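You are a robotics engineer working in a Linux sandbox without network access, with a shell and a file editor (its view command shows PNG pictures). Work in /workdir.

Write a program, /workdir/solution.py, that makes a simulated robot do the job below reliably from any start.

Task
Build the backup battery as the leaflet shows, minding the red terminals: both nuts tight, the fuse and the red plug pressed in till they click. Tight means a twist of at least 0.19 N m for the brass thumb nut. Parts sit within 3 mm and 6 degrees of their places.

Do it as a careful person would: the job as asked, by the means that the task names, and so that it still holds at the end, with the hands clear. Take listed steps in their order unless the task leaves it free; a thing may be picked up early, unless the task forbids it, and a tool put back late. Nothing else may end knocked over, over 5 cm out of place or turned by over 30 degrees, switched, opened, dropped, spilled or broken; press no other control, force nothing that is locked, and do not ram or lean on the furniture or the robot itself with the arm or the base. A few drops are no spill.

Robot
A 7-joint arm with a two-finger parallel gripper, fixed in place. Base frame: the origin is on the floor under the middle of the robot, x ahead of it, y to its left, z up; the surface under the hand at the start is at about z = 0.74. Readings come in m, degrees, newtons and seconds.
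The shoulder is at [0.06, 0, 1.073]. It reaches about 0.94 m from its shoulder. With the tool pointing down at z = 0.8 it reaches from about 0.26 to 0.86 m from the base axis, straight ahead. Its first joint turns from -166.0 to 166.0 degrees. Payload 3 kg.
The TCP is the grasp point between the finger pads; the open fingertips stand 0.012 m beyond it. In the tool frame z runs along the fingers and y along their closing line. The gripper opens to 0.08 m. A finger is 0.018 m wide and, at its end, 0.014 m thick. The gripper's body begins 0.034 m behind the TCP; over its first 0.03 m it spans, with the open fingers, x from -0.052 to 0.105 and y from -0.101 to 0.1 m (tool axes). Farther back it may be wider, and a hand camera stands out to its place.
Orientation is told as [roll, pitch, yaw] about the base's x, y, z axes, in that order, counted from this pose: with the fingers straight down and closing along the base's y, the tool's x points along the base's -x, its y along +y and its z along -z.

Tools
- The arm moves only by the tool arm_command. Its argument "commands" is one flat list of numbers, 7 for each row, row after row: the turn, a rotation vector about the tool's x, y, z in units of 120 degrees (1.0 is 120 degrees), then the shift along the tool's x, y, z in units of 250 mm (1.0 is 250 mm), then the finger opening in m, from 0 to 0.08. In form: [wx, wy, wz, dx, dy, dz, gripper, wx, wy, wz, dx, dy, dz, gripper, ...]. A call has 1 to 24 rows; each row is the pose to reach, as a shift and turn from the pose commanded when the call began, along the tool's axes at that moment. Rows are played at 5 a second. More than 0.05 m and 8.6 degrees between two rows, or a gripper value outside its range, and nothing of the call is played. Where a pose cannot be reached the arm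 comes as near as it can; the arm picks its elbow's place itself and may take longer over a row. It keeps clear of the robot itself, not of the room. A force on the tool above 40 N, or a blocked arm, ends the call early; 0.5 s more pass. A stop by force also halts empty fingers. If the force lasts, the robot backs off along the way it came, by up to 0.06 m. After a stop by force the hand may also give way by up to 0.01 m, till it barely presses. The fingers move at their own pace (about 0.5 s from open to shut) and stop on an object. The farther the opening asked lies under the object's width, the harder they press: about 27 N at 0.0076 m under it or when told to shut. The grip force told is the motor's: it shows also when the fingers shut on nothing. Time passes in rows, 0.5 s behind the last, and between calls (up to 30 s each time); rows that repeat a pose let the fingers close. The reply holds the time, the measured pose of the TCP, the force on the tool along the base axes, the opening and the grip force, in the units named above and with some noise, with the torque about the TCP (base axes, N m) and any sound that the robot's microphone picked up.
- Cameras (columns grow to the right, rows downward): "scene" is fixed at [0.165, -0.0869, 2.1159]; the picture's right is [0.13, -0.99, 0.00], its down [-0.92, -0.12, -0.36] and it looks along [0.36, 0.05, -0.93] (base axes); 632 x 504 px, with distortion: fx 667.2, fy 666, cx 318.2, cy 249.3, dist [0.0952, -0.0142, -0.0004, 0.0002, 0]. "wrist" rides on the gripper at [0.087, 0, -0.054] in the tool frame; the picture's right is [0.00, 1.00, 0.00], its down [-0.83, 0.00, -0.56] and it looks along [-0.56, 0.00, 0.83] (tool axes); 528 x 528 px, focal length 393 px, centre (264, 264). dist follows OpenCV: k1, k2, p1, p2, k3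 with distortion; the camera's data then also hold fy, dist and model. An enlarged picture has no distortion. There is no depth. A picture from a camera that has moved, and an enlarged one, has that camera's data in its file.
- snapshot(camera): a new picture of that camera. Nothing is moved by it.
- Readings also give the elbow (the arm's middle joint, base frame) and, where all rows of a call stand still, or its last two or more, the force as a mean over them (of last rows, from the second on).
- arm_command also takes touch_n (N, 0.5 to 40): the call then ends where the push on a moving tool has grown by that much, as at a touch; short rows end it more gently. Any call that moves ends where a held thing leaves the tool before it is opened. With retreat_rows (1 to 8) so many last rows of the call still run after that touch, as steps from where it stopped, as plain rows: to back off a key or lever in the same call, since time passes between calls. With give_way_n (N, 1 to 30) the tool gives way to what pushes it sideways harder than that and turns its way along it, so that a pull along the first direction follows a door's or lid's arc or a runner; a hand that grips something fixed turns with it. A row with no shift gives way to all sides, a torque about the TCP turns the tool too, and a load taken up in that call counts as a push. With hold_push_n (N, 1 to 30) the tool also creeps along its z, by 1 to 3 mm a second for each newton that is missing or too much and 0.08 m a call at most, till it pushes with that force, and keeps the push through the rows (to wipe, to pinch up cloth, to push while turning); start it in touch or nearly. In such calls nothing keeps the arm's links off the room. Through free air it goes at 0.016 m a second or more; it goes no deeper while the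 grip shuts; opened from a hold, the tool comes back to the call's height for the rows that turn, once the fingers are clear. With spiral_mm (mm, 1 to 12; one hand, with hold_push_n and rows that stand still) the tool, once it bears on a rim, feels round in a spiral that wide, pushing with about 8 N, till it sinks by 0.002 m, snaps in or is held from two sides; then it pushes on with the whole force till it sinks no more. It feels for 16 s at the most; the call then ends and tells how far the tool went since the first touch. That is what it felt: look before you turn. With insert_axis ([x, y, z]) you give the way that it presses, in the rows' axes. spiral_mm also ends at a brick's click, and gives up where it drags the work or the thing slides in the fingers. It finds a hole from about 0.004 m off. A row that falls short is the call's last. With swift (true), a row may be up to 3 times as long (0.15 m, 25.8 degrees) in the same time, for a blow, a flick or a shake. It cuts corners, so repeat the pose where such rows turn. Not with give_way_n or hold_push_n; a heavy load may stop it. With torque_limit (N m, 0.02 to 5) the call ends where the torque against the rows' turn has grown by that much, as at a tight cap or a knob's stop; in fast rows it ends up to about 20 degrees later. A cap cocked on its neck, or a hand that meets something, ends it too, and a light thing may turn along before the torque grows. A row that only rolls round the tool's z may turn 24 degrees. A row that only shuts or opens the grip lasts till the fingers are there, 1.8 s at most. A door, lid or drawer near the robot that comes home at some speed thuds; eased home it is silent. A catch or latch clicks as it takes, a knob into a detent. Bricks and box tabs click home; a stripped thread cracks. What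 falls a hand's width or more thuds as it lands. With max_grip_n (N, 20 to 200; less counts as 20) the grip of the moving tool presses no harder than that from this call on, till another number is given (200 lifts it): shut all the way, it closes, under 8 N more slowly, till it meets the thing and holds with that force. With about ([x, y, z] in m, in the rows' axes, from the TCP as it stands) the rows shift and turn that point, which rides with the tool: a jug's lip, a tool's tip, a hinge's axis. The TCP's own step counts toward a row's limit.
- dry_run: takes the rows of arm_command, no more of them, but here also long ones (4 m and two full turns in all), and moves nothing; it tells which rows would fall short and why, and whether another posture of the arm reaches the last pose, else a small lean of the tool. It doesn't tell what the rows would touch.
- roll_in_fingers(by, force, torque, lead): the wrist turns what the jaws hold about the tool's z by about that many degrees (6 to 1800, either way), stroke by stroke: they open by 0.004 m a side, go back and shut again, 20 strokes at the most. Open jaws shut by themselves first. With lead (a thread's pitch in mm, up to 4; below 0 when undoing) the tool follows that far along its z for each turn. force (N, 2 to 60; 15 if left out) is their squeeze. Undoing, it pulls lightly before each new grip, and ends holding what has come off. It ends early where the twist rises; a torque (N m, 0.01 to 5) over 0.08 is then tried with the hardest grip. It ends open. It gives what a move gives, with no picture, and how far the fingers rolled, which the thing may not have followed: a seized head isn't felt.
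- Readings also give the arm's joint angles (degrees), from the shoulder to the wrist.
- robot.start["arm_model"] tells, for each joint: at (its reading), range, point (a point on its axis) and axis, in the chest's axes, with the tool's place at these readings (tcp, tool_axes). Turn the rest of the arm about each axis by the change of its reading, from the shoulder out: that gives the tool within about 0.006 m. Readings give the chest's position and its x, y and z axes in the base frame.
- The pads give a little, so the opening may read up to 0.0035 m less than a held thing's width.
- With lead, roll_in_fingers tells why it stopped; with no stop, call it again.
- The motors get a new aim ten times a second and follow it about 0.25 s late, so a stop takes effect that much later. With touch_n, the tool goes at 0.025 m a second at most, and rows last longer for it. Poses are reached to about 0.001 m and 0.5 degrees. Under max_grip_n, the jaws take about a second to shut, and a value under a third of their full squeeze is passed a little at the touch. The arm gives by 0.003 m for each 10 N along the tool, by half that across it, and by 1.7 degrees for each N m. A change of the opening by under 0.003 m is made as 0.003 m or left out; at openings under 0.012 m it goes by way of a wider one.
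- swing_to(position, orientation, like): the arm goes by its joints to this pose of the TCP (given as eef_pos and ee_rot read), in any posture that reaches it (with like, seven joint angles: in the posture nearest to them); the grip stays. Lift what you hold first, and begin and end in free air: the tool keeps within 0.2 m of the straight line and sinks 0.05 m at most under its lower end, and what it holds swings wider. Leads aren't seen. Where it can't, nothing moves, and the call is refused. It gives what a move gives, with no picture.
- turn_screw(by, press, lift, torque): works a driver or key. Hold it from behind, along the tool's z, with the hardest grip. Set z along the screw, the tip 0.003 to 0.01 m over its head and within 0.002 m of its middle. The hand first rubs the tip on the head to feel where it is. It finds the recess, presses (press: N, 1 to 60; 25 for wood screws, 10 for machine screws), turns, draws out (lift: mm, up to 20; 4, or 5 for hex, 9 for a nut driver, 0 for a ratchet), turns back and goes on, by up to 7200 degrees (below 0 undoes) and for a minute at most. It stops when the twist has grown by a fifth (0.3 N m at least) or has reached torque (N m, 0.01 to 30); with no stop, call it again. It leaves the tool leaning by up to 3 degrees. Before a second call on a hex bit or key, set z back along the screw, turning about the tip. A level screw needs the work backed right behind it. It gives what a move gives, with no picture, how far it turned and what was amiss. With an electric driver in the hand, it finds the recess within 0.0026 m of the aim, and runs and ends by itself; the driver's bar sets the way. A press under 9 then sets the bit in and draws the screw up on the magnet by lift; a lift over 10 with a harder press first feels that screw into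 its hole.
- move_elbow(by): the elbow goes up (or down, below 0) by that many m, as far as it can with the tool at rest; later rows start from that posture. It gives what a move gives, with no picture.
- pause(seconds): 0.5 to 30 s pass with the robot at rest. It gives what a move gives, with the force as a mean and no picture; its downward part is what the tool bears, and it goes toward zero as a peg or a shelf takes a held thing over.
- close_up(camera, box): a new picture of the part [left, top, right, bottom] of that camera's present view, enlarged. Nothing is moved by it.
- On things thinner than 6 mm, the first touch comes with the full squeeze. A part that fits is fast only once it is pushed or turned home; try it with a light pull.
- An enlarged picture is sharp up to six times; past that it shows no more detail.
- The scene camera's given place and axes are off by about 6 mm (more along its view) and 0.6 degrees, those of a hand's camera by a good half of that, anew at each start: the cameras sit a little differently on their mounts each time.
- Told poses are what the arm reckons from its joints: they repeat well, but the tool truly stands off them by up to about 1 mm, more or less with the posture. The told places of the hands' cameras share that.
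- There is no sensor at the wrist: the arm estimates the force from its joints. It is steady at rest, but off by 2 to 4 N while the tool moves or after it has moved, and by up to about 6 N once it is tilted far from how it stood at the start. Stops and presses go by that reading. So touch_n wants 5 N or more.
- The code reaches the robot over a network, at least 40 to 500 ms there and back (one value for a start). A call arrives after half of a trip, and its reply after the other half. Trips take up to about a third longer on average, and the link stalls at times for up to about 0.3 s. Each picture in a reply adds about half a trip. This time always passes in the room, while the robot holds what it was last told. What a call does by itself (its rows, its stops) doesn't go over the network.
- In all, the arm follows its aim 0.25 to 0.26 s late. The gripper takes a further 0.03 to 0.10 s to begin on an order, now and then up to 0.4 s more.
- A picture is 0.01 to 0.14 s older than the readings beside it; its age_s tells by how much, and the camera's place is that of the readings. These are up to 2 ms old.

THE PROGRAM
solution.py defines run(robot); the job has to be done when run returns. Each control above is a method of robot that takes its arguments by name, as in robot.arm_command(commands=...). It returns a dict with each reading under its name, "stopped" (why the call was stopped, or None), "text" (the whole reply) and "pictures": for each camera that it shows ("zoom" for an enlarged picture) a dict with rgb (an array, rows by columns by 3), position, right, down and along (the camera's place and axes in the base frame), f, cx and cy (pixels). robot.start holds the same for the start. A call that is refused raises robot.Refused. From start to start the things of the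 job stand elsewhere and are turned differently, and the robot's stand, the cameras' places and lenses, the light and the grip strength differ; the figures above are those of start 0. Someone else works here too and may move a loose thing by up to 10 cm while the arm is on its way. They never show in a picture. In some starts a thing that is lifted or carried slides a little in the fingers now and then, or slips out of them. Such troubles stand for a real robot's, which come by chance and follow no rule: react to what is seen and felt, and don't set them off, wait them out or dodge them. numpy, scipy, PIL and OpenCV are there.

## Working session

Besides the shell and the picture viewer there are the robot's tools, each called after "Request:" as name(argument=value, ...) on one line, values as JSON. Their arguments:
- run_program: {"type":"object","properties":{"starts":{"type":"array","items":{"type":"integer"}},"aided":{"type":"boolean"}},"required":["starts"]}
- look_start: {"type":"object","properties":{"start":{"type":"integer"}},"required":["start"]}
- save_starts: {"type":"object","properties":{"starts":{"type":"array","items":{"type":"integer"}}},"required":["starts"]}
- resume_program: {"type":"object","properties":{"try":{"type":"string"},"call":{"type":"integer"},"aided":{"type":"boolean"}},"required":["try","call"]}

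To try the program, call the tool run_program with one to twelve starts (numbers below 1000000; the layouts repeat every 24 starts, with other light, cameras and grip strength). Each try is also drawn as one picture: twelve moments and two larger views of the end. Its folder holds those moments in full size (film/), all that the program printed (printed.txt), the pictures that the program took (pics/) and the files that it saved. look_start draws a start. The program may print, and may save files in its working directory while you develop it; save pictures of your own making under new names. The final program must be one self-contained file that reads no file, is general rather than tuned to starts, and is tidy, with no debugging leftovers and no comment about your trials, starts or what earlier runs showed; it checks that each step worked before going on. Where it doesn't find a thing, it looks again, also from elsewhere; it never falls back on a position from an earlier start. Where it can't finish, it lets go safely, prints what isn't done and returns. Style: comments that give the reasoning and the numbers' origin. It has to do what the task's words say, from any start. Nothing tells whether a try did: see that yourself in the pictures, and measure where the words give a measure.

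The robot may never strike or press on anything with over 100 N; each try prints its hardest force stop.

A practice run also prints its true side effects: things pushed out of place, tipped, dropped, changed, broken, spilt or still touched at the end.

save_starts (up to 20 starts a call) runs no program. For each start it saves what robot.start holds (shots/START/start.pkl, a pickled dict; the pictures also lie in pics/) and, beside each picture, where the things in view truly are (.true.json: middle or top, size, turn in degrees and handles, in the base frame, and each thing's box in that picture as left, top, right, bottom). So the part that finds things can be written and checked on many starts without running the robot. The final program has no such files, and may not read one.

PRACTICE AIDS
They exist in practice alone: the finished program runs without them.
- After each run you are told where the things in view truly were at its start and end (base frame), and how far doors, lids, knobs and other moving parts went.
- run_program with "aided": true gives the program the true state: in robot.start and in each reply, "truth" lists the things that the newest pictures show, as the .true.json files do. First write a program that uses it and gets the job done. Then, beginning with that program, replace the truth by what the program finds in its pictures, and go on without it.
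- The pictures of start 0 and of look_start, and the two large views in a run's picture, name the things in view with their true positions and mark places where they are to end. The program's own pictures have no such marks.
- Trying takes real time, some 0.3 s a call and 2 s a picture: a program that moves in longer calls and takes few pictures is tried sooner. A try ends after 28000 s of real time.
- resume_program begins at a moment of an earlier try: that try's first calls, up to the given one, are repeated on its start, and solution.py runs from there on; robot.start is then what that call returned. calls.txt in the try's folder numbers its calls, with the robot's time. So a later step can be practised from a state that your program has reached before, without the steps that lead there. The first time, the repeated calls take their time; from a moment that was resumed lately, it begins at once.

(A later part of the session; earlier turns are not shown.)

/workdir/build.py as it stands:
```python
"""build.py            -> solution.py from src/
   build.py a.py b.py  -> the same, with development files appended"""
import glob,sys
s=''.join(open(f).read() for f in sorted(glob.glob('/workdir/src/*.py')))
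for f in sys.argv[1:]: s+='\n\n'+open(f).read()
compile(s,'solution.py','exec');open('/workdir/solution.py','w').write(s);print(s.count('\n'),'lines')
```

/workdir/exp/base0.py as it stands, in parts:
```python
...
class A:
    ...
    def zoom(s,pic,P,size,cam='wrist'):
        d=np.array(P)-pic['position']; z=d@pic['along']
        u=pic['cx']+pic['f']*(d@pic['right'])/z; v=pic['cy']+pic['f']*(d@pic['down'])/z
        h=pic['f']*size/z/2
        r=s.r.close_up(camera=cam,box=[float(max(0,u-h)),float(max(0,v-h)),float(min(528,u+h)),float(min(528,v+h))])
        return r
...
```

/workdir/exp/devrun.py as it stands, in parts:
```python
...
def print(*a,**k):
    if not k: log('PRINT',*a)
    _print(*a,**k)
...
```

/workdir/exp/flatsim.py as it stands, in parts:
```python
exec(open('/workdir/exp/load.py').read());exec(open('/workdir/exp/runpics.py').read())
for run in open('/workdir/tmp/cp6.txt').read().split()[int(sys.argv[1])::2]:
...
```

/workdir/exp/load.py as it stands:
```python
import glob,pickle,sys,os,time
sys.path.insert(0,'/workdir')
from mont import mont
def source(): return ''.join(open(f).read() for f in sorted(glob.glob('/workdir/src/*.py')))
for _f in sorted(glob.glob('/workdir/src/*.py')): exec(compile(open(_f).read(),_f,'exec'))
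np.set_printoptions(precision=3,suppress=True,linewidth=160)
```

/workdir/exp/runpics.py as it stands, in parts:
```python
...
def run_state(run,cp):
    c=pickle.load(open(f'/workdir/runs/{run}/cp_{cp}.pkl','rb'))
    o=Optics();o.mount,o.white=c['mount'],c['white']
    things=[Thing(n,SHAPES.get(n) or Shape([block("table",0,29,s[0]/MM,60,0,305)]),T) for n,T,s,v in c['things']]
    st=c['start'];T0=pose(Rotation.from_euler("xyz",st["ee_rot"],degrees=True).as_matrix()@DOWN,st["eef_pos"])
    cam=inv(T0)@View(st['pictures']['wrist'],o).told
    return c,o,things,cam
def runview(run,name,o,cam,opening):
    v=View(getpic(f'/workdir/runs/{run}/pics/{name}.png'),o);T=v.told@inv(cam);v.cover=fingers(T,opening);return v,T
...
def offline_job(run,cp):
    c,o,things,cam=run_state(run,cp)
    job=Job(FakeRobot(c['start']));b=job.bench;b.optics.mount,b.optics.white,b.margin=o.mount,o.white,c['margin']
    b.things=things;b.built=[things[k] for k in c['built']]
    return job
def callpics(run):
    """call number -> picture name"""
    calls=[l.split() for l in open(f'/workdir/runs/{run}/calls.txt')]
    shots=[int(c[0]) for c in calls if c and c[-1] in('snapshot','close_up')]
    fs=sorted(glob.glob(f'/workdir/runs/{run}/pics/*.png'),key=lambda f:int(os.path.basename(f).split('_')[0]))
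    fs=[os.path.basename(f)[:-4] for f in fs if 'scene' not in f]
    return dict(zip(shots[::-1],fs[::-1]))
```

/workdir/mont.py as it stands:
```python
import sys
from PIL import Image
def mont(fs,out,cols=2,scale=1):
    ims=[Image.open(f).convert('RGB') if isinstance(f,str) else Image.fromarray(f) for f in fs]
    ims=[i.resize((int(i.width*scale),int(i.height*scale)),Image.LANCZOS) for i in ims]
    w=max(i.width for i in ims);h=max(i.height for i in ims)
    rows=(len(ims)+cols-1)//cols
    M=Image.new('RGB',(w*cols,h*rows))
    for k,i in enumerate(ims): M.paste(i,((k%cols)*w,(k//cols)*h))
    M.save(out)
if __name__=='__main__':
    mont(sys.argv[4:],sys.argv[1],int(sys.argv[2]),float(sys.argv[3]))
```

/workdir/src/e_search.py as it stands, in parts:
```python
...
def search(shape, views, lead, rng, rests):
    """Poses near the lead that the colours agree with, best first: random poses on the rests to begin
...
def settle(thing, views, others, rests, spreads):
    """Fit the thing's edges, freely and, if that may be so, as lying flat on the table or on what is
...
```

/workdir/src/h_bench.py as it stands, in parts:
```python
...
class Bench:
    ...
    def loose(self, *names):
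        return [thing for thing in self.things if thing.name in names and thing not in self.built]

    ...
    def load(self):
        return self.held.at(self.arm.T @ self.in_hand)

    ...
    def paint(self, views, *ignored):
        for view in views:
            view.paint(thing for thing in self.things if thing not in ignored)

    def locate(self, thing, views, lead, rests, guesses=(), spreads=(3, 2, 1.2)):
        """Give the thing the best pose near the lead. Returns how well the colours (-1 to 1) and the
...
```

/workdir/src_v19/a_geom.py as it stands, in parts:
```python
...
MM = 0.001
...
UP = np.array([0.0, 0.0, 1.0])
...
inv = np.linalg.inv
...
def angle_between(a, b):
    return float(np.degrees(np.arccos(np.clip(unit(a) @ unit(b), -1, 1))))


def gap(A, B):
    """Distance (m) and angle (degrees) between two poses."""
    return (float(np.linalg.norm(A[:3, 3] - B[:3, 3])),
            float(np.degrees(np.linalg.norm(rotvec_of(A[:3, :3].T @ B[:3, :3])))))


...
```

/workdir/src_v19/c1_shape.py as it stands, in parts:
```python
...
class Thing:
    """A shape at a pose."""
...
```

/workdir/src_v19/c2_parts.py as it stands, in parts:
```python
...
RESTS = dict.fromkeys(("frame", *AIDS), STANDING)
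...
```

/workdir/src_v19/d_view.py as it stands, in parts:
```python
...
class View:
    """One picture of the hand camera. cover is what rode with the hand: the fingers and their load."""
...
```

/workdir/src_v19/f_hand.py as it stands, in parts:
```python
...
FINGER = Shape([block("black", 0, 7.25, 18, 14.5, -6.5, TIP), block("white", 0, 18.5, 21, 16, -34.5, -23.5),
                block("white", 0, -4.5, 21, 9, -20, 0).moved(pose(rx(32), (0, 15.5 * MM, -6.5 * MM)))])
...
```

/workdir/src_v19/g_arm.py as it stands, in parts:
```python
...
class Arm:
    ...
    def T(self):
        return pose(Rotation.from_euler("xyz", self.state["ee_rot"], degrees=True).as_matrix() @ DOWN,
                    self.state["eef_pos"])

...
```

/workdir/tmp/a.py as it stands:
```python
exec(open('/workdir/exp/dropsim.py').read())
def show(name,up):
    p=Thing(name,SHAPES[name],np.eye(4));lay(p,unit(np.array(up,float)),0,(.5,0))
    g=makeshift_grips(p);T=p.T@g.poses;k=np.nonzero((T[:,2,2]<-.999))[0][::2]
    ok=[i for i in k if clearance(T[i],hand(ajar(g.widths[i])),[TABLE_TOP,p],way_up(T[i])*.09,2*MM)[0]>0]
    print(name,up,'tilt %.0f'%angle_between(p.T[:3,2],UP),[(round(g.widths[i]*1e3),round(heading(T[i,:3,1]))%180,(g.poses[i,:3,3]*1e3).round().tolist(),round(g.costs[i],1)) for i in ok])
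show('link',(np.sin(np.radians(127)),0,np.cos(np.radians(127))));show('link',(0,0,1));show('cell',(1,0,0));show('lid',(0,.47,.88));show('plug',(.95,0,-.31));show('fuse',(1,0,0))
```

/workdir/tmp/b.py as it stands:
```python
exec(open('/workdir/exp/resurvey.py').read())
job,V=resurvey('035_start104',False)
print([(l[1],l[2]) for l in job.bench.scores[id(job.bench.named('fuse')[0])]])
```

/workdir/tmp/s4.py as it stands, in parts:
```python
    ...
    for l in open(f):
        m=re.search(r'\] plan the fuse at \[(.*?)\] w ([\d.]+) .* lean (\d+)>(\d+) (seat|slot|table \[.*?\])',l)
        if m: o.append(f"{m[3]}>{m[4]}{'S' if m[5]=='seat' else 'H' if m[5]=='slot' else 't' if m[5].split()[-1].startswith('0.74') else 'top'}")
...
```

View /workdir/tmp/m.png

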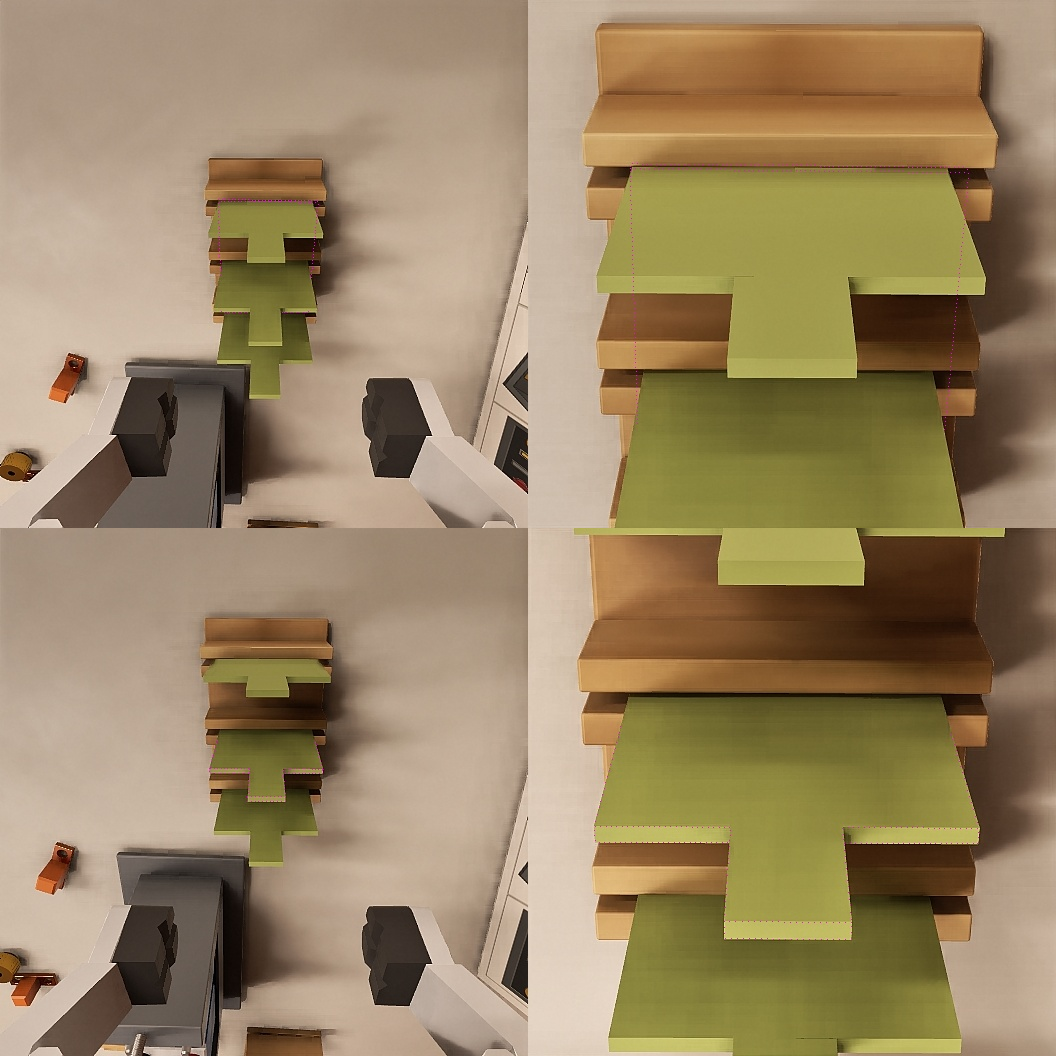

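```bash
cd /workdir && cat > exp/inspsim.py <<'EOF'
exec(open('/workdir/exp/load.py').read());exec(open('/workdir/exp/runpics.py').read())
import re
cases=[]
for f in sorted(glob.glob('/workdir/runs/0[4-6]*/log.txt')):
    run=f.split('/')[-2];L=open(f).read().split('\n')
    if not glob.glob(f'/workdir/runs/{run}/pics/*zoom.png'): continue
    for k,l in enumerate(L[:-2]):
        m=re.search(r'checkpoint ([456]) ',l)
        if m and re.search(r'divider at \[.*0\.8 \]',L[k+1]) and 'inspect' in L[k+2]:
            at=np.array(re.search(r'at \[(.*?)\]',L[k+1])[1].split(),float);i=re.search(r'\[\s*(\d+).*inspect \[\s*(\S+)\s+(\S+)\s*\].*lift (\S+) tilt (\S+)',L[k+2])
            cases.append((run,m[1],at,int(i[1]),abs(float(i[4])-6)>2 or float(i[5])>6 or float(i[2])<.55))
cases=[c for c in cases if c[4]]+[c for c in cases if not c[4]][::8]
for run,cp,at,n,bad in cases[int(sys.argv[1])::2]:
    try:
        job=offline_job(run,cp);b=job.bench;c,o,_,cam=run_state(run,cp);P=callpics(run)
        ks=[k for k in sorted(P) if k<=n][-2:]
        views=[runview(run,P[k],b.optics,cam,.05)[0] for k in ks]
    except Exception as e: print(run,cp,'skip',repr(e)[:60]);continue
    if 'zoom' not in P[ks[1]]: print(run,cp,'skip',[P[k] for k in ks]);continue
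    part=min(b.loose('divider'),key=lambda t:np.linalg.norm(t.middle-at));old=part.T
    k=b.things.index(part);pv=[View(p,b.optics,[Thing('finger',FINGER,T) for T in cov]) for p,cov in c['things'][k][3]]
    b.paint(views+pv,part);e0=settle(part,views,b.things,RESTS['divider'],(4,2,1));first=part.T;out=f'{run} {cp} {"BAD" if bad else "ok "} settle {e0:.2f} x{(inv(old)@first)[0,3]*1e3:5.1f}'
    vs=views+(pv if gap(old,first)[0]<4*MM else [])
    for guesses in([first],[first,old]):
        b.rng=np.random.default_rng(0);part.T=first
        col,e=b.locate(part,vs,part.middle,RESTS['divider'],guesses,(2,1.2,.7))
        out+=f' | {col:.2f} {e:.2f} x{(inv(old)@part.T)[0,3]*1e3:5.1f} lift {part.lift*1e3:4.1f} tilt {angle_between(part.T[:3,2],UP):3.0f}'
    print(out,flush=True)
EOF
(OMP_NUM_THREADS=1 timeout 500 python3 exp/inspsim.py 0 > tmp/f0.txt 2>&1 &  OMP_NUM_THREADS=1 timeout 500 python3 exp/inspsim.py 1 > tmp/f1.txt 2>&1; wait); sort -k3,3 -k1,1 tmp/f0.txt tmp/f1.txt | cut -c1-170
```

```text
040_start100 5 BAD settle 0.58 x  5.7 | 0.50 0.55 x  6.1 lift  4.7 tilt   4 | 0.50 0.55 x  6.1 lift  4.7 tilt   4
040_start50 4 BAD settle 0.52 x -4.8 | 0.66 0.50 x -5.7 lift  4.8 tilt   4 | 0.66 0.51 x -5.8 lift  4.8 tilt   4
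041_start36 4 BAD settle 0.46 x -2.0 | 0.81 0.42 x -1.8 lift  8.9 tilt   1 | 0.81 0.42 x -1.8 lift  8.9 tilt   1
042_start36 4 BAD settle 0.47 x -1.8 | 0.81 0.40 x -1.5 lift  8.9 tilt   1 | 0.81 0.40 x -1.5 lift  8.9 tilt   1
042_start36 5 BAD settle 0.48 x -5.0 | 0.90 0.45 x  1.7 lift  6.3 tilt   0 | 0.90 0.47 x  1.7 lift  6.4 tilt   0
042_start76 5 BAD settle 0.55 x  6.2 | 0.36 0.51 x  6.8 lift  4.8 tilt   5 | 0.37 0.51 x  6.7 lift  4.7 tilt   5
047_start64 4 BAD settle 0.54 x -5.9 | 0.53 0.54 x -6.3 lift  5.2 tilt   4 | 0.53 0.54 x -6.3 lift  5.2 tilt   4
049_start70 5 BAD settle 0.60 x  6.4 | 0.52 0.37 x  5.6 lift 37.7 tilt  87 | 0.52 0.37 x  5.6 lift 37.7 tilt  87
053_start117 4 BAD settle 0.62 x  5.8 | 0.52 0.56 x  6.7 lift  6.7 tilt   4 | 0.56 0.57 x  6.6 lift  6.3 tilt   4
053_start117 5 BAD settle 0.32 x 17.4 | 0.45 0.39 x 10.4 lift 58.1 tilt  83 | 0.62 0.27 x 10.6 lift 50.8 tilt 100
053_start96 5 BAD settle 0.61 x -6.0 | 0.48 0.55 x -6.4 lift  4.9 tilt   4 | 0.48 0.55 x -6.4 lift  4.9 tilt   4
053_start98 4 BAD settle 0.54 x -4.8 | 0.68 0.51 x -5.6 lift  4.8 tilt   4 | 0.68 0.51 x -5.6 lift  4.8 tilt   4
059_start226 4 BAD settle 0.56 x -5.7 | 0.52 0.54 x -6.5 lift  4.7 tilt   4 | 0.47 0.55 x -6.5 lift  4.8 tilt   4
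066_start273 5 BAD settle 0.67 x  5.8 | 0.53 0.65 x  6.4 lift  3.9 tilt   4 | 0.78 0.64 x  2.9 lift  6.0 tilt   0
067_start257 4 BAD settle 0.59 x -5.8 | 0.54 0.59 x -6.4 lift  4.5 tilt   4 | 0.54 0.59 x -6.4 lift  4.5 tilt   4
067_start260 5 BAD settle 0.66 x -6.0 | 0.39 0.64 x -6.4 lift  4.0 tilt   4 | 0.39 0.64 x -6.4 lift  4.0 tilt   4
067_start268 5 BAD settle 0.59 x  5.9 | 0.43 0.56 x  6.4 lift  5.2 tilt   4 | 0.44 0.56 x  6.4 lift  5.2 tilt   4
040_start100 4 ok  settle 0.65 x  0.2 | 0.80 0.50 x  0.1 lift  6.2 tilt   2 | 0.80 0.50 x  0.1 lift  6.2 tilt   2
040_start53 6 ok  settle 0.78 x -2.1 | 0.94 0.62 x -0.2 lift  5.9 tilt   1 | 0.94 0.62 x -0.2 lift  5.9 tilt   1
041_start100 6 ok  settle 0.71 x  1.2 | 0.66 0.37 x -1.1 lift  6.0 tilt   0 | 0.66 0.37 x -1.1 lift  6.0 tilt   0
042_start107 6 ok  settle 0.76 x  0.1 | 0.94 0.57 x  0.0 lift  6.4 tilt   1 | 0.94 0.57 x  0.0 lift  6.4 tilt   1
043_start56 5 ok  settle 0.84 x -0.3 | 0.95 0.64 x -0.3 lift  6.1 tilt   2 | 0.95 0.64 x -0.3 lift  6.1 tilt   2
043_start79 4 ok  settle 0.77 x -1.5 | 0.94 0.65 x  0.3 lift  5.9 tilt   1 | 0.94 0.65 x  0.3 lift  6.0 tilt   1
047_start65 5 ok  settle 0.62 x  2.4 | 0.92 0.43 x  0.5 lift  6.3 tilt   1 | 0.92 0.43 x  0.5 lift  6.3 tilt   1
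049_start68 5 ok  settle 0.62 x  2.0 | 0.94 0.59 x  0.1 lift  5.9 tilt   1 | 0.94 0.59 x  0.1 lift  5.9 tilt   1
049_start72 6 ok  settle 0.67 x -0.8 | 0.93 0.54 x -0.5 lift  5.8 tilt   2 | 0.93 0.54 x -0.5 lift  5.8 tilt   2
052_start69 5 ok  settle 0.69 x  0.8 | 0.93 0.41 x  0.8 lift  6.0 tilt   0 | 0.93 0.41 x  0.8 lift  6.0 tilt   0
052_start74 5 ok  settle 0.47 x -4.0 | 0.85 0.46 x  1.5 lift  6.0 tilt   0 | 0.83 0.53 x -0.6 lift  7.1 tilt   1
053_start125 4 ok  settle 0.52 x -5.3 | 0.66 0.49 x -5.8 lift  4.6 tilt   4 | 0.66 0.49 x -5.8 lift  4.6 tilt   4
059_start154 6 ok  settle 0.73 x -0.4 | 0.90 0.52 x -0.4 lift  5.8 tilt   1 | 0.90 0.52 x -0.4 lift  5.8 tilt   1
059_start226 6 ok  settle 0.78 x -0.8 | 0.95 0.56 x -0.7 lift  5.0 tilt   1 | 0.96 0.56 x -0.7 lift  5.0 tilt   1
066_start257 5 ok  settle 0.62 x  1.7 | 0.92 0.62 x -0.1 lift  5.8 tilt   1 | 0.92 0.63 x -0.1 lift  5.8 tilt   1
066_start273 4 ok  settle 0.76 x -1.2 | 0.87 0.52 x -1.2 lift  6.0 tilt   0 | 0.87 0.52 x -1.2 lift  6.0 tilt   0
067_start264 4 ok  settle 0.82 x  0.1 | 0.89 0.62 x  0.1 lift  6.0 tilt   2 | 0.89 0.62 x  0.1 lift  6.0 tilt   2
```

```bash
cd /workdir && ls && ls src
```

```text
__pycache__
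build.py
exp
mont.py
pics
res.sh
runs
shots
solution.py
src
src_v1
src_v10
src_v11
src_v12
src_v13
src_v14
src_v15
src_v16
src_v17
src_v18
src_v19
src_v2
src_v3
src_v4
src_v5
src_v6
src_v7
src_v8
src_v9
start0
tmp
a_geom.py
b_kin.py
c0_colours.py
c1_shape.py
c2_parts.py
d_view.py
e_search.py
f_hand.py
g_arm.py
h_bench.py
i_plan.py
j_job.py
```

```bash
cd /workdir && cp -r src src_v20 && python3 build.py && md5sum solution.py && wc -l solution.py && awk 'length>120' solution.py | wc -l && grep -n -i -E "truth|start [0-9]|trial|debug|earlier run|open\(|pickle|imwrite" solution.py | head -20; python3 -c "import ast;ast.parse(open('solution.py').read())"; python3 -m pyflakes solution.py 2>&1 | head; diff -r src_v19 src | head -300
```

```text
2689 lines
3ef07c3b8904c36d486cd5064c2e14c7  solution.py
2689 solution.py
0
1456:            trial = thing.at(T)
1457:            edges = settle(trial, views, [other for other in self.things if other is not thing], rests, spreads)
1458:            score, area = (a[0] for a in agreement(thing.shape, trial.T[None], views))
1460:            body, solid = apply(trial.T, thing.shape.solids[0].corners), self.built + self.named("leaflet")
1463:            return edges * score, score / area, edges, trial.T
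1655:            trial = load.at(start)
1657:                adjust([trial], views, self.things, coarse, (1.5, 8, 2, 5, 0.8, 5), T[:3, :3])
1658:            return adjust([trial], views, self.things, (1.5, 0.8, 0.5), (1, 2, 1.5, 1.5, 0.6, 1.5), T[:3, :3]), trial.T
1961:    def seat_open(self, part, seat):
1966:        return any(map(self.within_grasp, parts)) and self.seat_open(parts[0], seat)
2459:        push = planner.seat_open(parts[0], seat) and planner.shoving(parts)
python3.13: No module named pyflakes
diff -r src_v19/e_search.py src/e_search.py
134c134,135
<     thing.T = shift(z=max(0, -thing.lift - 1 * MM)) @ thing.T
---
>     # The arm's own error may put it 1 mm into the table; but that would leave nothing to grip on a flat divider.
>     thing.T = shift(z=max(0, -thing.lift - 1 * MM * (thing.name != "divider"))) @ thing.T
diff -r src_v19/h_bench.py src/h_bench.py
159,161c159,162
<     def vantage(self, point, distance, views=(), lowest=0.0):
<         """Go where the camera has the point in plain sight, from another side than the views had; if need be
<         farther off. Where there is no such place within 0.7 m, the hand stays where it is."""
---
>     def vantage(self, point, distance, views=(), lowest=0.0, normal=UP):
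>         """Go where the camera has the point in plain sight, from another side than the views had, and 20 degrees
>         or more off the plane with this normal; if need be farther off. Where there is no such place within 0.7 m,
>         the hand stays where it is."""
169c170
<         usable &= poses[:, 2, 3] > TABLE + lowest
---
>         usable &= (poses[:, 2, 3] > TABLE + lowest) & (np.abs((eyes - point) @ normal) > 0.35 * ranges)
171c172
<             return distance < 0.6 and self.vantage(point, distance + 0.14, views, lowest)
---
>             return distance < 0.6 and self.vantage(point, distance + 0.14, views, lowest, normal)
202c203
<         self.place_leaflet(views)  # a falling part may have pushed it
---
>         self.place_leaflet(views, 0.15)  # a falling part may have pushed it, but not far
266,268c267,270
<     def place_leaflet(self, views):
<         leaflets = self.named("leaflet")
<         self.things = (find_leaflet(views) or leaflets) + [thing for thing in self.things if thing not in leaflets]
---
>     def place_leaflet(self, views, within=np.inf):
>         old = self.named("leaflet")
>         new = [card for card in find_leaflet(views) if all(gap(card.T, other.T)[0] < within for other in old)]
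>         self.things = (new or old) + [thing for thing in self.things if thing not in old]
368c370,371
<         """Someone may have moved things: whatever the view should show and doesn't is looked for."""
---
>         """Someone may have moved things: whatever the view should show and doesn't is looked for.
>         A divider is too thin to count as hiding the aid that it lies on, so such an aid is left out."""
369a373,374
>         beneath = [part.middle - 4 * MM * UP for part in self.loose("divider") if abs(part.T[2, 0]) > 0.9]
>         covered = [aid for aid in self.loose(*AIDS) if beneath and aid.depth_of(np.array(beneath)) > 0]
371c376
<             if thing.name != "leaflet" and thing not in self.built[1:] + self.trusted + list(ignored):
---
>             if thing.name != "leaflet" and thing not in self.built[1:] + self.trusted + covered + list(ignored):
diff -r src_v19/i_plan.py src/i_plan.py
60c60,61
< ROOM_ON_HOLDER = Shape([block("table", 0, 0, 70, 44, 0, 20)])
---
> BY_HOLDER = ("fuse", "plug", "divider")  # these lie too flat on the table for most grips that would do at their seats
> ROOM_ON_HOLDER = Thing("air", Shape([block("table", 0, 0, 70, 44, 19, 39)]), np.eye(4))
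156a158,162
>     def on_holder(self, part):
>         """The things that would be in the part's way on top of the holder."""
>         return [thing for holder in self.bench.named("holder") for thing in self.bench.things
>                 if thing is not part and clearance(upright(holder.T), [ROOM_ON_HOLDER], [thing])[0] <= 0]
> 
161,165c167,169
<         for holder in bench.named("holder") * bool(seat and part.name in ("fuse", "plug", "divider")):
<             top = upright(holder.T) @ shift(z=holder.shape.size[2])
<             if clearance(top @ shift(z=0.003), [Thing("air", ROOM_ON_HOLDER, np.eye(4))], bench.obstacles(part))[0] > 0:
<                 spots += [top] * (part.name != "plug")
<                 slots = self.in_holder(part, holder, grips) if part.name in SLOTS else []
---
>         for holder in bench.named("holder") * bool(seat and part.name in BY_HOLDER and not self.on_holder(part)):
>             spots += [upright(holder.T) @ shift(z=holder.shape.size[2])] * (part.name != "plug")
>             slots = self.in_holder(part, holder, grips) if part.name in SLOTS else []
253,254c257,260
<         """Where there is no plan: one for taking a part, or else a neighbour that is in the way, to a bare spot."""
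<         bench, movers = self.bench, parts
---
>         """Where there is no plan: one for taking something to a bare spot. If the hand has room at both ends, that
>         is what lies on the holder, or else one of the parts; if it hasn't, a neighbour that is in the way."""
>         bench, others = self.bench, [thing for thing in self.bench.loose(*FACES) if thing not in parts]
>         movers = [thing for thing in self.on_holder(parts[0]) if thing in others and seat.name in BY_HOLDER] + parts
257c263
<             for thing in [thing for thing in bench.things if thing.name in FACES and thing not in bench.built + parts]:
---
>             for thing in others:
diff -r src_v19/j_job.py src/j_job.py
301c301,305
<         bench, views, left = self.bench, [], part.T
---
>         bench, views, left, axes = self.bench, [], part.T, self.bench.built[0].T[:3, :3]
>         # A divider shows little but its tab, whose close edges would as well suit a leaning one. Yet between
>         # two cells it has only 0.5 mm a side to lean, turn or shift in. Within its own plane it may catch on
>         # the frame's wall and tip, and that doesn't show edge-on.
>         play, normal = ((1, 0.1, 0.1, 0.3, 1, 1), axes[:, 0]) if part.name == "divider" else ((1,) * 6, UP)
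305c309
<             return adjust([part], views, bench.things, (2, 1), (2, 2, 2, 1.5, 1.5, 2)), part.T
---
>             return adjust([part], views, bench.things, (2, 1), np.multiply(play, (2, 2, 2, 1.5, 1.5, 2)), axes), part.T
308,309c312,313
<             if attempt:
<                 bench.vantage(part.middle, 0.22, views)
---
>             if attempt or abs(unit((self.arm.T @ bench.camera)[:3, 3] - part.middle) @ normal) < 0.3:
>                 bench.vantage(part.middle, 0.22, views, normal=normal)
314c318
<             edges = adjust([part], views, bench.things, (1, 0.5), (1, 1, 1, 1, 1, 1))
---
>             edges = adjust([part], views, bench.things, (1, 0.5), play, axes)
367,368c371,374
<                     for part in bench.loose(seat.name):  # one that has turned out to be in stays in
<                         if self.sits(part, seat, seat.stop) and self.verify(part, seat, seat.stop):
---
>                     for part in bench.loose(seat.name):
>                         # One that has turned out to be in stays in. With its foot hidden, it may seem too deep.
>                         x, y, z = part.middle - part.at(seat_pose(seat, bench.built)).middle
>                         if np.hypot(x, y) < 8 * MM and z < seat.stop + 5 * MM and self.verify(part, seat, seat.stop):
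```

Request:
run_program(starts=[277,278,279,280,281,297])

```text
start 277: the program ran to its end; ended at 1548 s after 1149 calls; force stops 0; side effects: none; picture: runs/068_start277/film.png
truly, at the start (base frame, m): battery frame middle [0.532, 0.512, 0.821], turned 48.0 degrees; blue battery cell middle [0.115, 0.584, 0.79], turned -140.0 degrees; blue battery cell middle [0.271, 0.755, 0.79], turned 161.0 degrees; blue battery cell middle [0.488, 0.665, 0.79], turned -150.0 degrees; blue battery cell middle [0.255, 0.598, 0.79], turned -110.0 degrees; green cell divider middle [0.352, 0.67, 0.796], turned -43.0 degrees; orange cell link middle [0.403, 0.342, 0.753], turned -137.0 degrees; green cell divider middle [0.383, 0.64, 0.796], turned -43.0 degrees; orange cell link middle [0.578, 0.223, 0.753], turned -85.0 degrees; green cell divider middle [0.41, 0.615, 0.796], turned -43.0 degrees; orange cell link middle [0.449, 0.119, 0.753], turned 109.0 degrees; black battery lid middle [0.805, 0.452, 0.764], turned 102.0 degrees; brass thumb nut middle [0.491, 0.202, 0.748], turned 160.0 degrees; brass thumb nut middle [0.482, 0.111, 0.748], turned 40.0 degrees; yellow fuse middle [0.556, 0.412, 0.744], turned -43.0 degrees; red isolator plug middle [0.572, 0.127, 0.749], turned -50.0 degrees
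truly, at the end (base frame, m): battery frame middle [0.53, 0.514, 0.821], turned 46.0 degrees; blue battery cell middle [0.499, 0.481, 0.799], turned 46.0 degrees; blue battery cell middle [0.541, 0.525, 0.799], turned 46.0 degrees; blue battery cell middle [0.562, 0.547, 0.799], turned -134.0 degrees; blue battery cell middle [0.52, 0.503, 0.799], turned -134.0 degrees; black battery lid middle [0.531, 0.514, 0.878], turned 47.0 degrees; brass thumb nut middle [0.578, 0.563, 0.893], turned -4.0 degrees; brass thumb nut middle [0.483, 0.464, 0.893], turned -161.0 degrees; yellow fuse middle [0.507, 0.488, 0.903], turned 46.0 degrees; red isolator plug middle [0.556, 0.541, 0.906], turned 47.0 degrees; fuse block middle [0.661, 0.279, 0.748], turned -45.0 degrees; link board middle [0.573, 0.367, 0.747], turned -38.0 degrees; lid rest middle [0.703, 0.384, 0.756], turned -47.0 degrees
cell 2: the cell slipped out of the fingers
the lid: the lid slipped out of the fingers
the right nut: the nut slipped out of the fingers
the right nut: a fuse lies 0.016 m from where it was
the right nut: a fuse lies 0.000 m from where it was
the plug: a rail lies 0.038 m from where it was
The battery is built.

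start 278: the program ran to its end; ended at 1468 s after 1033 calls; force stops 0; side effects: none; picture: runs/068_start278/film.png
truly, at the start (base frame, m): battery frame middle [0.378, 0.441, 0.821], turned -132.0 degrees; blue battery cell middle [0.403, 0.747, 0.79], turned -41.0 degrees; blue battery cell middle [0.431, 0.609, 0.79], turned -18.0 degrees; blue battery cell middle [0.189, 0.695, 0.79], turned 104.0 degrees; blue battery cell middle [0.203, 0.496, 0.79], turned -57.0 degrees; green cell divider middle [0.256, 0.583, 0.796], turned -55.0 degrees; orange cell link middle [0.604, 0.35, 0.769], turned -47.0 degrees; green cell divider middle [0.28, 0.549, 0.796], turned -55.0 degrees; orange cell link middle [0.595, 0.581, 0.753], turned 176.0 degrees; green cell divider middle [0.302, 0.518, 0.796], turned -55.0 degrees; orange cell link middle [0.245, 0.465, 0.753], turned -144.0 degrees; black battery lid middle [0.771, 0.411, 0.769], turned 25.0 degrees; brass thumb nut middle [0.759, 0.206, 0.748], turned -64.0 degrees; brass thumb nut middle [0.523, 0.275, 0.748], turned -82.0 degrees; yellow fuse middle [0.646, 0.529, 0.744], turned -136.0 degrees; red isolator plug middle [0.551, 0.209, 0.749], turned -164.0 degrees
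truly, at the end (base frame, m): battery frame middle [0.376, 0.444, 0.821], turned -132.0 degrees; blue battery cell middle [0.386, 0.455, 0.799], turned 48.0 degrees; blue battery cell middle [0.345, 0.41, 0.799], turned 48.0 degrees; blue battery cell middle [0.407, 0.478, 0.799], turned -132.0 degrees; blue battery cell middle [0.366, 0.432, 0.799], turned -132.0 degrees; black battery lid middle [0.376, 0.443, 0.878], turned -132.0 degrees; brass thumb nut middle [0.422, 0.495, 0.893], turned 0.0 degrees; brass thumb nut middle [0.33, 0.393, 0.893], turned -122.0 degrees; yellow fuse middle [0.4, 0.469, 0.903], turned -132.0 degrees; red isolator plug middle [0.351, 0.417, 0.906], turned 48.0 degrees; link board middle [0.523, 0.368, 0.747], turned -45.0 degrees; fuse block middle [0.624, 0.317, 0.748], turned -42.0 degrees; lid rest middle [0.707, 0.397, 0.756], turned -38.0 degrees
The battery is built.

start 279: the program ran to its end; ended at 1930 s after 1188 calls; force stops 0; side effects: none; picture: runs/068_start279/film.png
truly, at the start (base frame, m): battery frame middle [0.404, -0.294, 0.821], turned 123.0 degrees; blue battery cell middle [0.563, -0.269, 0.79], turned 117.0 degrees; blue battery cell middle [0.51, -0.625, 0.79], turned 47.0 degrees; blue battery cell middle [0.472, -0.106, 0.79], turned -133.0 degrees; blue battery cell middle [0.78, -0.218, 0.79], turned -50.0 degrees; green cell divider middle [0.612, -0.37, 0.796], turned -119.0 degrees; orange cell link middle [0.425, -0.535, 0.753], turned -45.0 degrees; green cell divider middle [0.592, -0.407, 0.796], turned -119.0 degrees; orange cell link middle [0.49, -0.535, 0.753], turned -17.0 degrees; green cell divider middle [0.574, -0.44, 0.796], turned -119.0 degrees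; orange cell link middle [0.179, -0.506, 0.753], turned -141.0 degrees; black battery lid middle [0.397, -0.788, 0.764], turned 5.0 degrees; brass thumb nut middle [0.495, -0.448, 0.748], turned -38.0 degrees; brass thumb nut middle [0.141, -0.693, 0.748], turned 4.0 degrees; yellow fuse middle [0.392, -0.436, 0.744], turned 77.0 degrees; red isolator plug middle [0.265, -0.351, 0.749], turned -168.0 degrees
truly, at the end (base frame, m): battery frame middle [0.403, -0.294, 0.821], turned 123.0 degrees; blue battery cell middle [0.395, -0.282, 0.799], turned 123.0 degrees; blue battery cell middle [0.412, -0.307, 0.799], turned -58.0 degrees; blue battery cell middle [0.378, -0.256, 0.799], turned -58.0 degrees; blue battery cell middle [0.428, -0.333, 0.799], turned 122.0 degrees; green cell divider middle [0.404, -0.295, 0.813], turned 122.0 degrees; green cell divider middle [0.387, -0.269, 0.813], turned -58.0 degrees; black battery lid middle [0.402, -0.295, 0.878], turned 123.0 degrees; brass thumb nut middle [0.44, -0.352, 0.893], turned -31.0 degrees; brass thumb nut middle [0.366, -0.236, 0.893], turned -48.0 degrees; yellow fuse middle [0.422, -0.325, 0.903], turned -57.0 degrees; red isolator plug middle [0.383, -0.265, 0.906], turned -57.0 degrees; fuse block middle [0.244, -0.626, 0.748], turned -135.0 degrees; lid rest middle [0.357, -0.668, 0.756], turned -130.0 degrees; link board middle [0.297, -0.523, 0.747], turned -135.0 degrees
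the left front link: the link slipped out of the fingers
the right nut: the nut slipped out of the fingers
the right nut: the nut slipped out of the fingers
the fuse: it won't go into the holder
The battery is built.

start 280: the program ran to its end; ended at 1249 s after 934 calls; force stops 0; side effects: none; picture: runs/068_start280/film.png
truly, at the start (base frame, m): battery frame middle [0.697, 0.027, 0.821], turned 14.0 degrees; blue battery cell middle [0.713, 0.331, 0.79], turned 30.0 degrees; blue battery cell middle [0.507, 0.04, 0.79], turned 115.0 degrees; blue battery cell middle [0.577, 0.353, 0.79], turned -149.0 degrees; blue battery cell middle [0.456, 0.119, 0.79], turned -41.0 degrees; green cell divider middle [0.685, 0.228, 0.796], turned -62.0 degrees; orange cell link middle [0.456, -0.087, 0.753], turned 9.0 degrees; green cell divider middle [0.704, 0.19, 0.796], turned -62.0 degrees; orange cell link middle [0.514, -0.265, 0.753], turned -144.0 degrees; green cell divider middle [0.722, 0.157, 0.796], turned -62.0 degrees; orange cell link middle [0.644, -0.354, 0.753], turned 43.0 degrees; black battery lid middle [0.807, -0.217, 0.768], turned -153.0 degrees; brass thumb nut middle [0.426, -0.002, 0.748], turned 137.0 degrees; brass thumb nut middle [0.454, -0.369, 0.748], turned -15.0 degrees; yellow fuse middle [0.518, -0.083, 0.744], turned 71.0 degrees; red isolator plug middle [0.429, -0.177, 0.749], turned 82.0 degrees
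truly, at the end (base frame, m): battery frame middle [0.698, 0.027, 0.821], turned 13.0 degrees; black battery lid middle [0.698, 0.026, 0.878], turned 13.0 degrees; brass thumb nut middle [0.765, 0.042, 0.893], turned 125.0 degrees; brass thumb nut middle [0.631, 0.012, 0.893], turned -163.0 degrees; yellow fuse middle [0.663, 0.018, 0.903], turned -167.0 degrees; red isolator plug middle [0.733, 0.034, 0.906], turned 13.0 degrees; lid rest middle [0.752, -0.268, 0.756], turned -65.0 degrees; fuse block middle [0.615, -0.27, 0.748], turned -90.0 degrees; link board middle [0.58, -0.16, 0.747], turned -90.0 degrees
The battery is built.

start 281: the program ran to its end; ended at 1568 s after 1082 calls; force stops 0; side effects: none; picture: runs/068_start281/film.png
truly, at the start (base frame, m): battery frame middle [0.462, -0.402, 0.821], turned -132.0 degrees; blue battery cell middle [0.551, -0.516, 0.79], turned -135.0 degrees; blue battery cell middle [0.602, -0.196, 0.79], turned -1.0 degrees; blue battery cell middle [0.362, -0.204, 0.79], turned 122.0 degrees; blue battery cell middle [0.496, -0.113, 0.79], turned 89.0 degrees; green cell divider middle [0.672, -0.257, 0.796], turned -130.0 degrees; orange cell link middle [0.305, -0.348, 0.753], turned -41.0 degrees; green cell divider middle [0.645, -0.29, 0.796], turned -130.0 degrees; orange cell link middle [0.44, -0.279, 0.753], turned 26.0 degrees; green cell divider middle [0.621, -0.318, 0.796], turned -130.0 degrees; orange cell link middle [0.409, -0.723, 0.753], turned -7.0 degrees; black battery lid middle [0.083, -0.621, 0.764], turned -36.0 degrees; brass thumb nut middle [0.252, -0.511, 0.748], turned 119.0 degrees; brass thumb nut middle [0.31, -0.316, 0.748], turned 150.0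 degrees; yellow fuse middle [0.187, -0.332, 0.744], turned -61.0 degrees; red isolator plug middle [0.145, -0.476, 0.749], turned 100.0 degrees
truly, at the end (base frame, m): battery frame middle [0.463, -0.402, 0.821], turned -134.0 degrees; blue battery cell middle [0.474, -0.391, 0.799], turned 46.0 degrees; blue battery cell middle [0.495, -0.368, 0.799], turned -134.0 degrees; blue battery cell middle [0.432, -0.435, 0.799], turned 46.0 degrees; blue battery cell middle [0.453, -0.413, 0.799], turned -134.0 degrees; black battery lid middle [0.463, -0.403, 0.878], turned -133.0 degrees; brass thumb nut middle [0.416, -0.451, 0.893], turned 174.0 degrees; brass thumb nut middle [0.51, -0.352, 0.893], turned -130.0 degrees; yellow fuse middle [0.488, -0.377, 0.903], turned 47.0 degrees; red isolator plug middle [0.438, -0.429, 0.906], turned -131.0 degrees; lid rest middle [0.382, -0.629, 0.756], turned -135.0 degrees; fuse block middle [0.279, -0.59, 0.748], turned -135.0 degrees; link board middle [0.332, -0.488, 0.747], turned -135.0 degrees
the lid: a fuse lies 0.000 m from where it was
the fuse: it won't go in
The battery is built.

start 297: the program ran to its end; ended at 1846 s after 1241 calls; force stops 1, the hardest at 40 N; side effects: none; picture: runs/068_start297/film.png
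truly, at the start (base frame, m): battery frame middle [0.477, 0.271, 0.821], turned 13.0 degrees; blue battery cell middle [0.5, 0.566, 0.79], turned -177.0 degrees; blue battery cell middle [0.763, 0.395, 0.79], turned 138.0 degrees; blue battery cell middle [0.759, 0.263, 0.79], turned 9.0 degrees; blue battery cell middle [0.451, 0.462, 0.79], turned 47.0 degrees; green cell divider middle [0.652, 0.588, 0.796], turned -76.0 degrees; orange cell link middle [0.629, 0.228, 0.753], turned 27.0 degrees; green cell divider middle [0.662, 0.547, 0.796], turned -76.0 degrees; orange cell link middle [0.5, -0.014, 0.753], turned -70.0 degrees; green cell divider middle [0.672, 0.511, 0.796], turned -76.0 degrees; orange cell link middle [0.68, 0.332, 0.753], turned 150.0 degrees; black battery lid middle [0.763, 0.168, 0.779], turned 6.0 degrees; brass thumb nut middle [0.427, 0.105, 0.748], turned 82.0 degrees; brass thumb nut middle [0.69, -0.053, 0.748], turned -120.0 degrees; yellow fuse middle [0.658, 0.151, 0.744], turned -2.0 degrees; red isolator plug middle [0.822, 0.042, 0.749], turned 25.0 degrees
truly, at the end (base frame, m): battery frame middle [0.476, 0.274, 0.821], turned 11.0 degrees; blue battery cell middle [0.461, 0.271, 0.799], turned -169.0 degrees; blue battery cell middle [0.521, 0.283, 0.799], turned -169.0 degrees; blue battery cell middle [0.491, 0.277, 0.799], turned 11.0 degrees; blue battery cell middle [0.431, 0.265, 0.799], turned 11.0 degrees; black battery lid middle [0.476, 0.275, 0.878], turned 11.0 degrees; brass thumb nut middle [0.543, 0.287, 0.893], turned 62.0 degrees; brass thumb nut middle [0.408, 0.26, 0.893], turned 12.0 degrees; yellow fuse middle [0.441, 0.268, 0.904], turned 11.0 degrees; red isolator plug middle [0.993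, -0.112, 0.749], turned 80.0 degrees; link board middle [0.58, 0.14, 0.747], turned -90.0 degrees; divider rack middle [0.662, 0.547, 0.755], turned -76.0 degrees
the left divider: the divider has slid almost out of the fingers
the middle divider: the divider has shifted in the fingers
the lid: the lid slipped out of the fingers
the lid: the lid lies otherwise than it seemed
the plug: the plug slipped out of the fingers
the plug: the hand has no room
the plug: the hand has no room
the plug: the hand has no room
the plug: the hand has no room
the plug: the hand has no room
the plug: the hand has no room
the plug: the hand has no room
the plug: the hand has no room
the plug: the hand has no room
the plug: the hand has no room
the plug: the hand has no room
the plug: the hand has no room
the plug: the hand has no room
the plug: the hand has no room
the plug: the hand has no room
the plug: the hand has no room
the plug: the hand has no room
the plug: the hand has no room
the plug: the hand has no room
the plug: the hand has no room
the plug: the hand has no room
the plug: the hand has no room
the plug: the hand has no room
Given up: the plug isn't in its place.
Not done: the plug.
```

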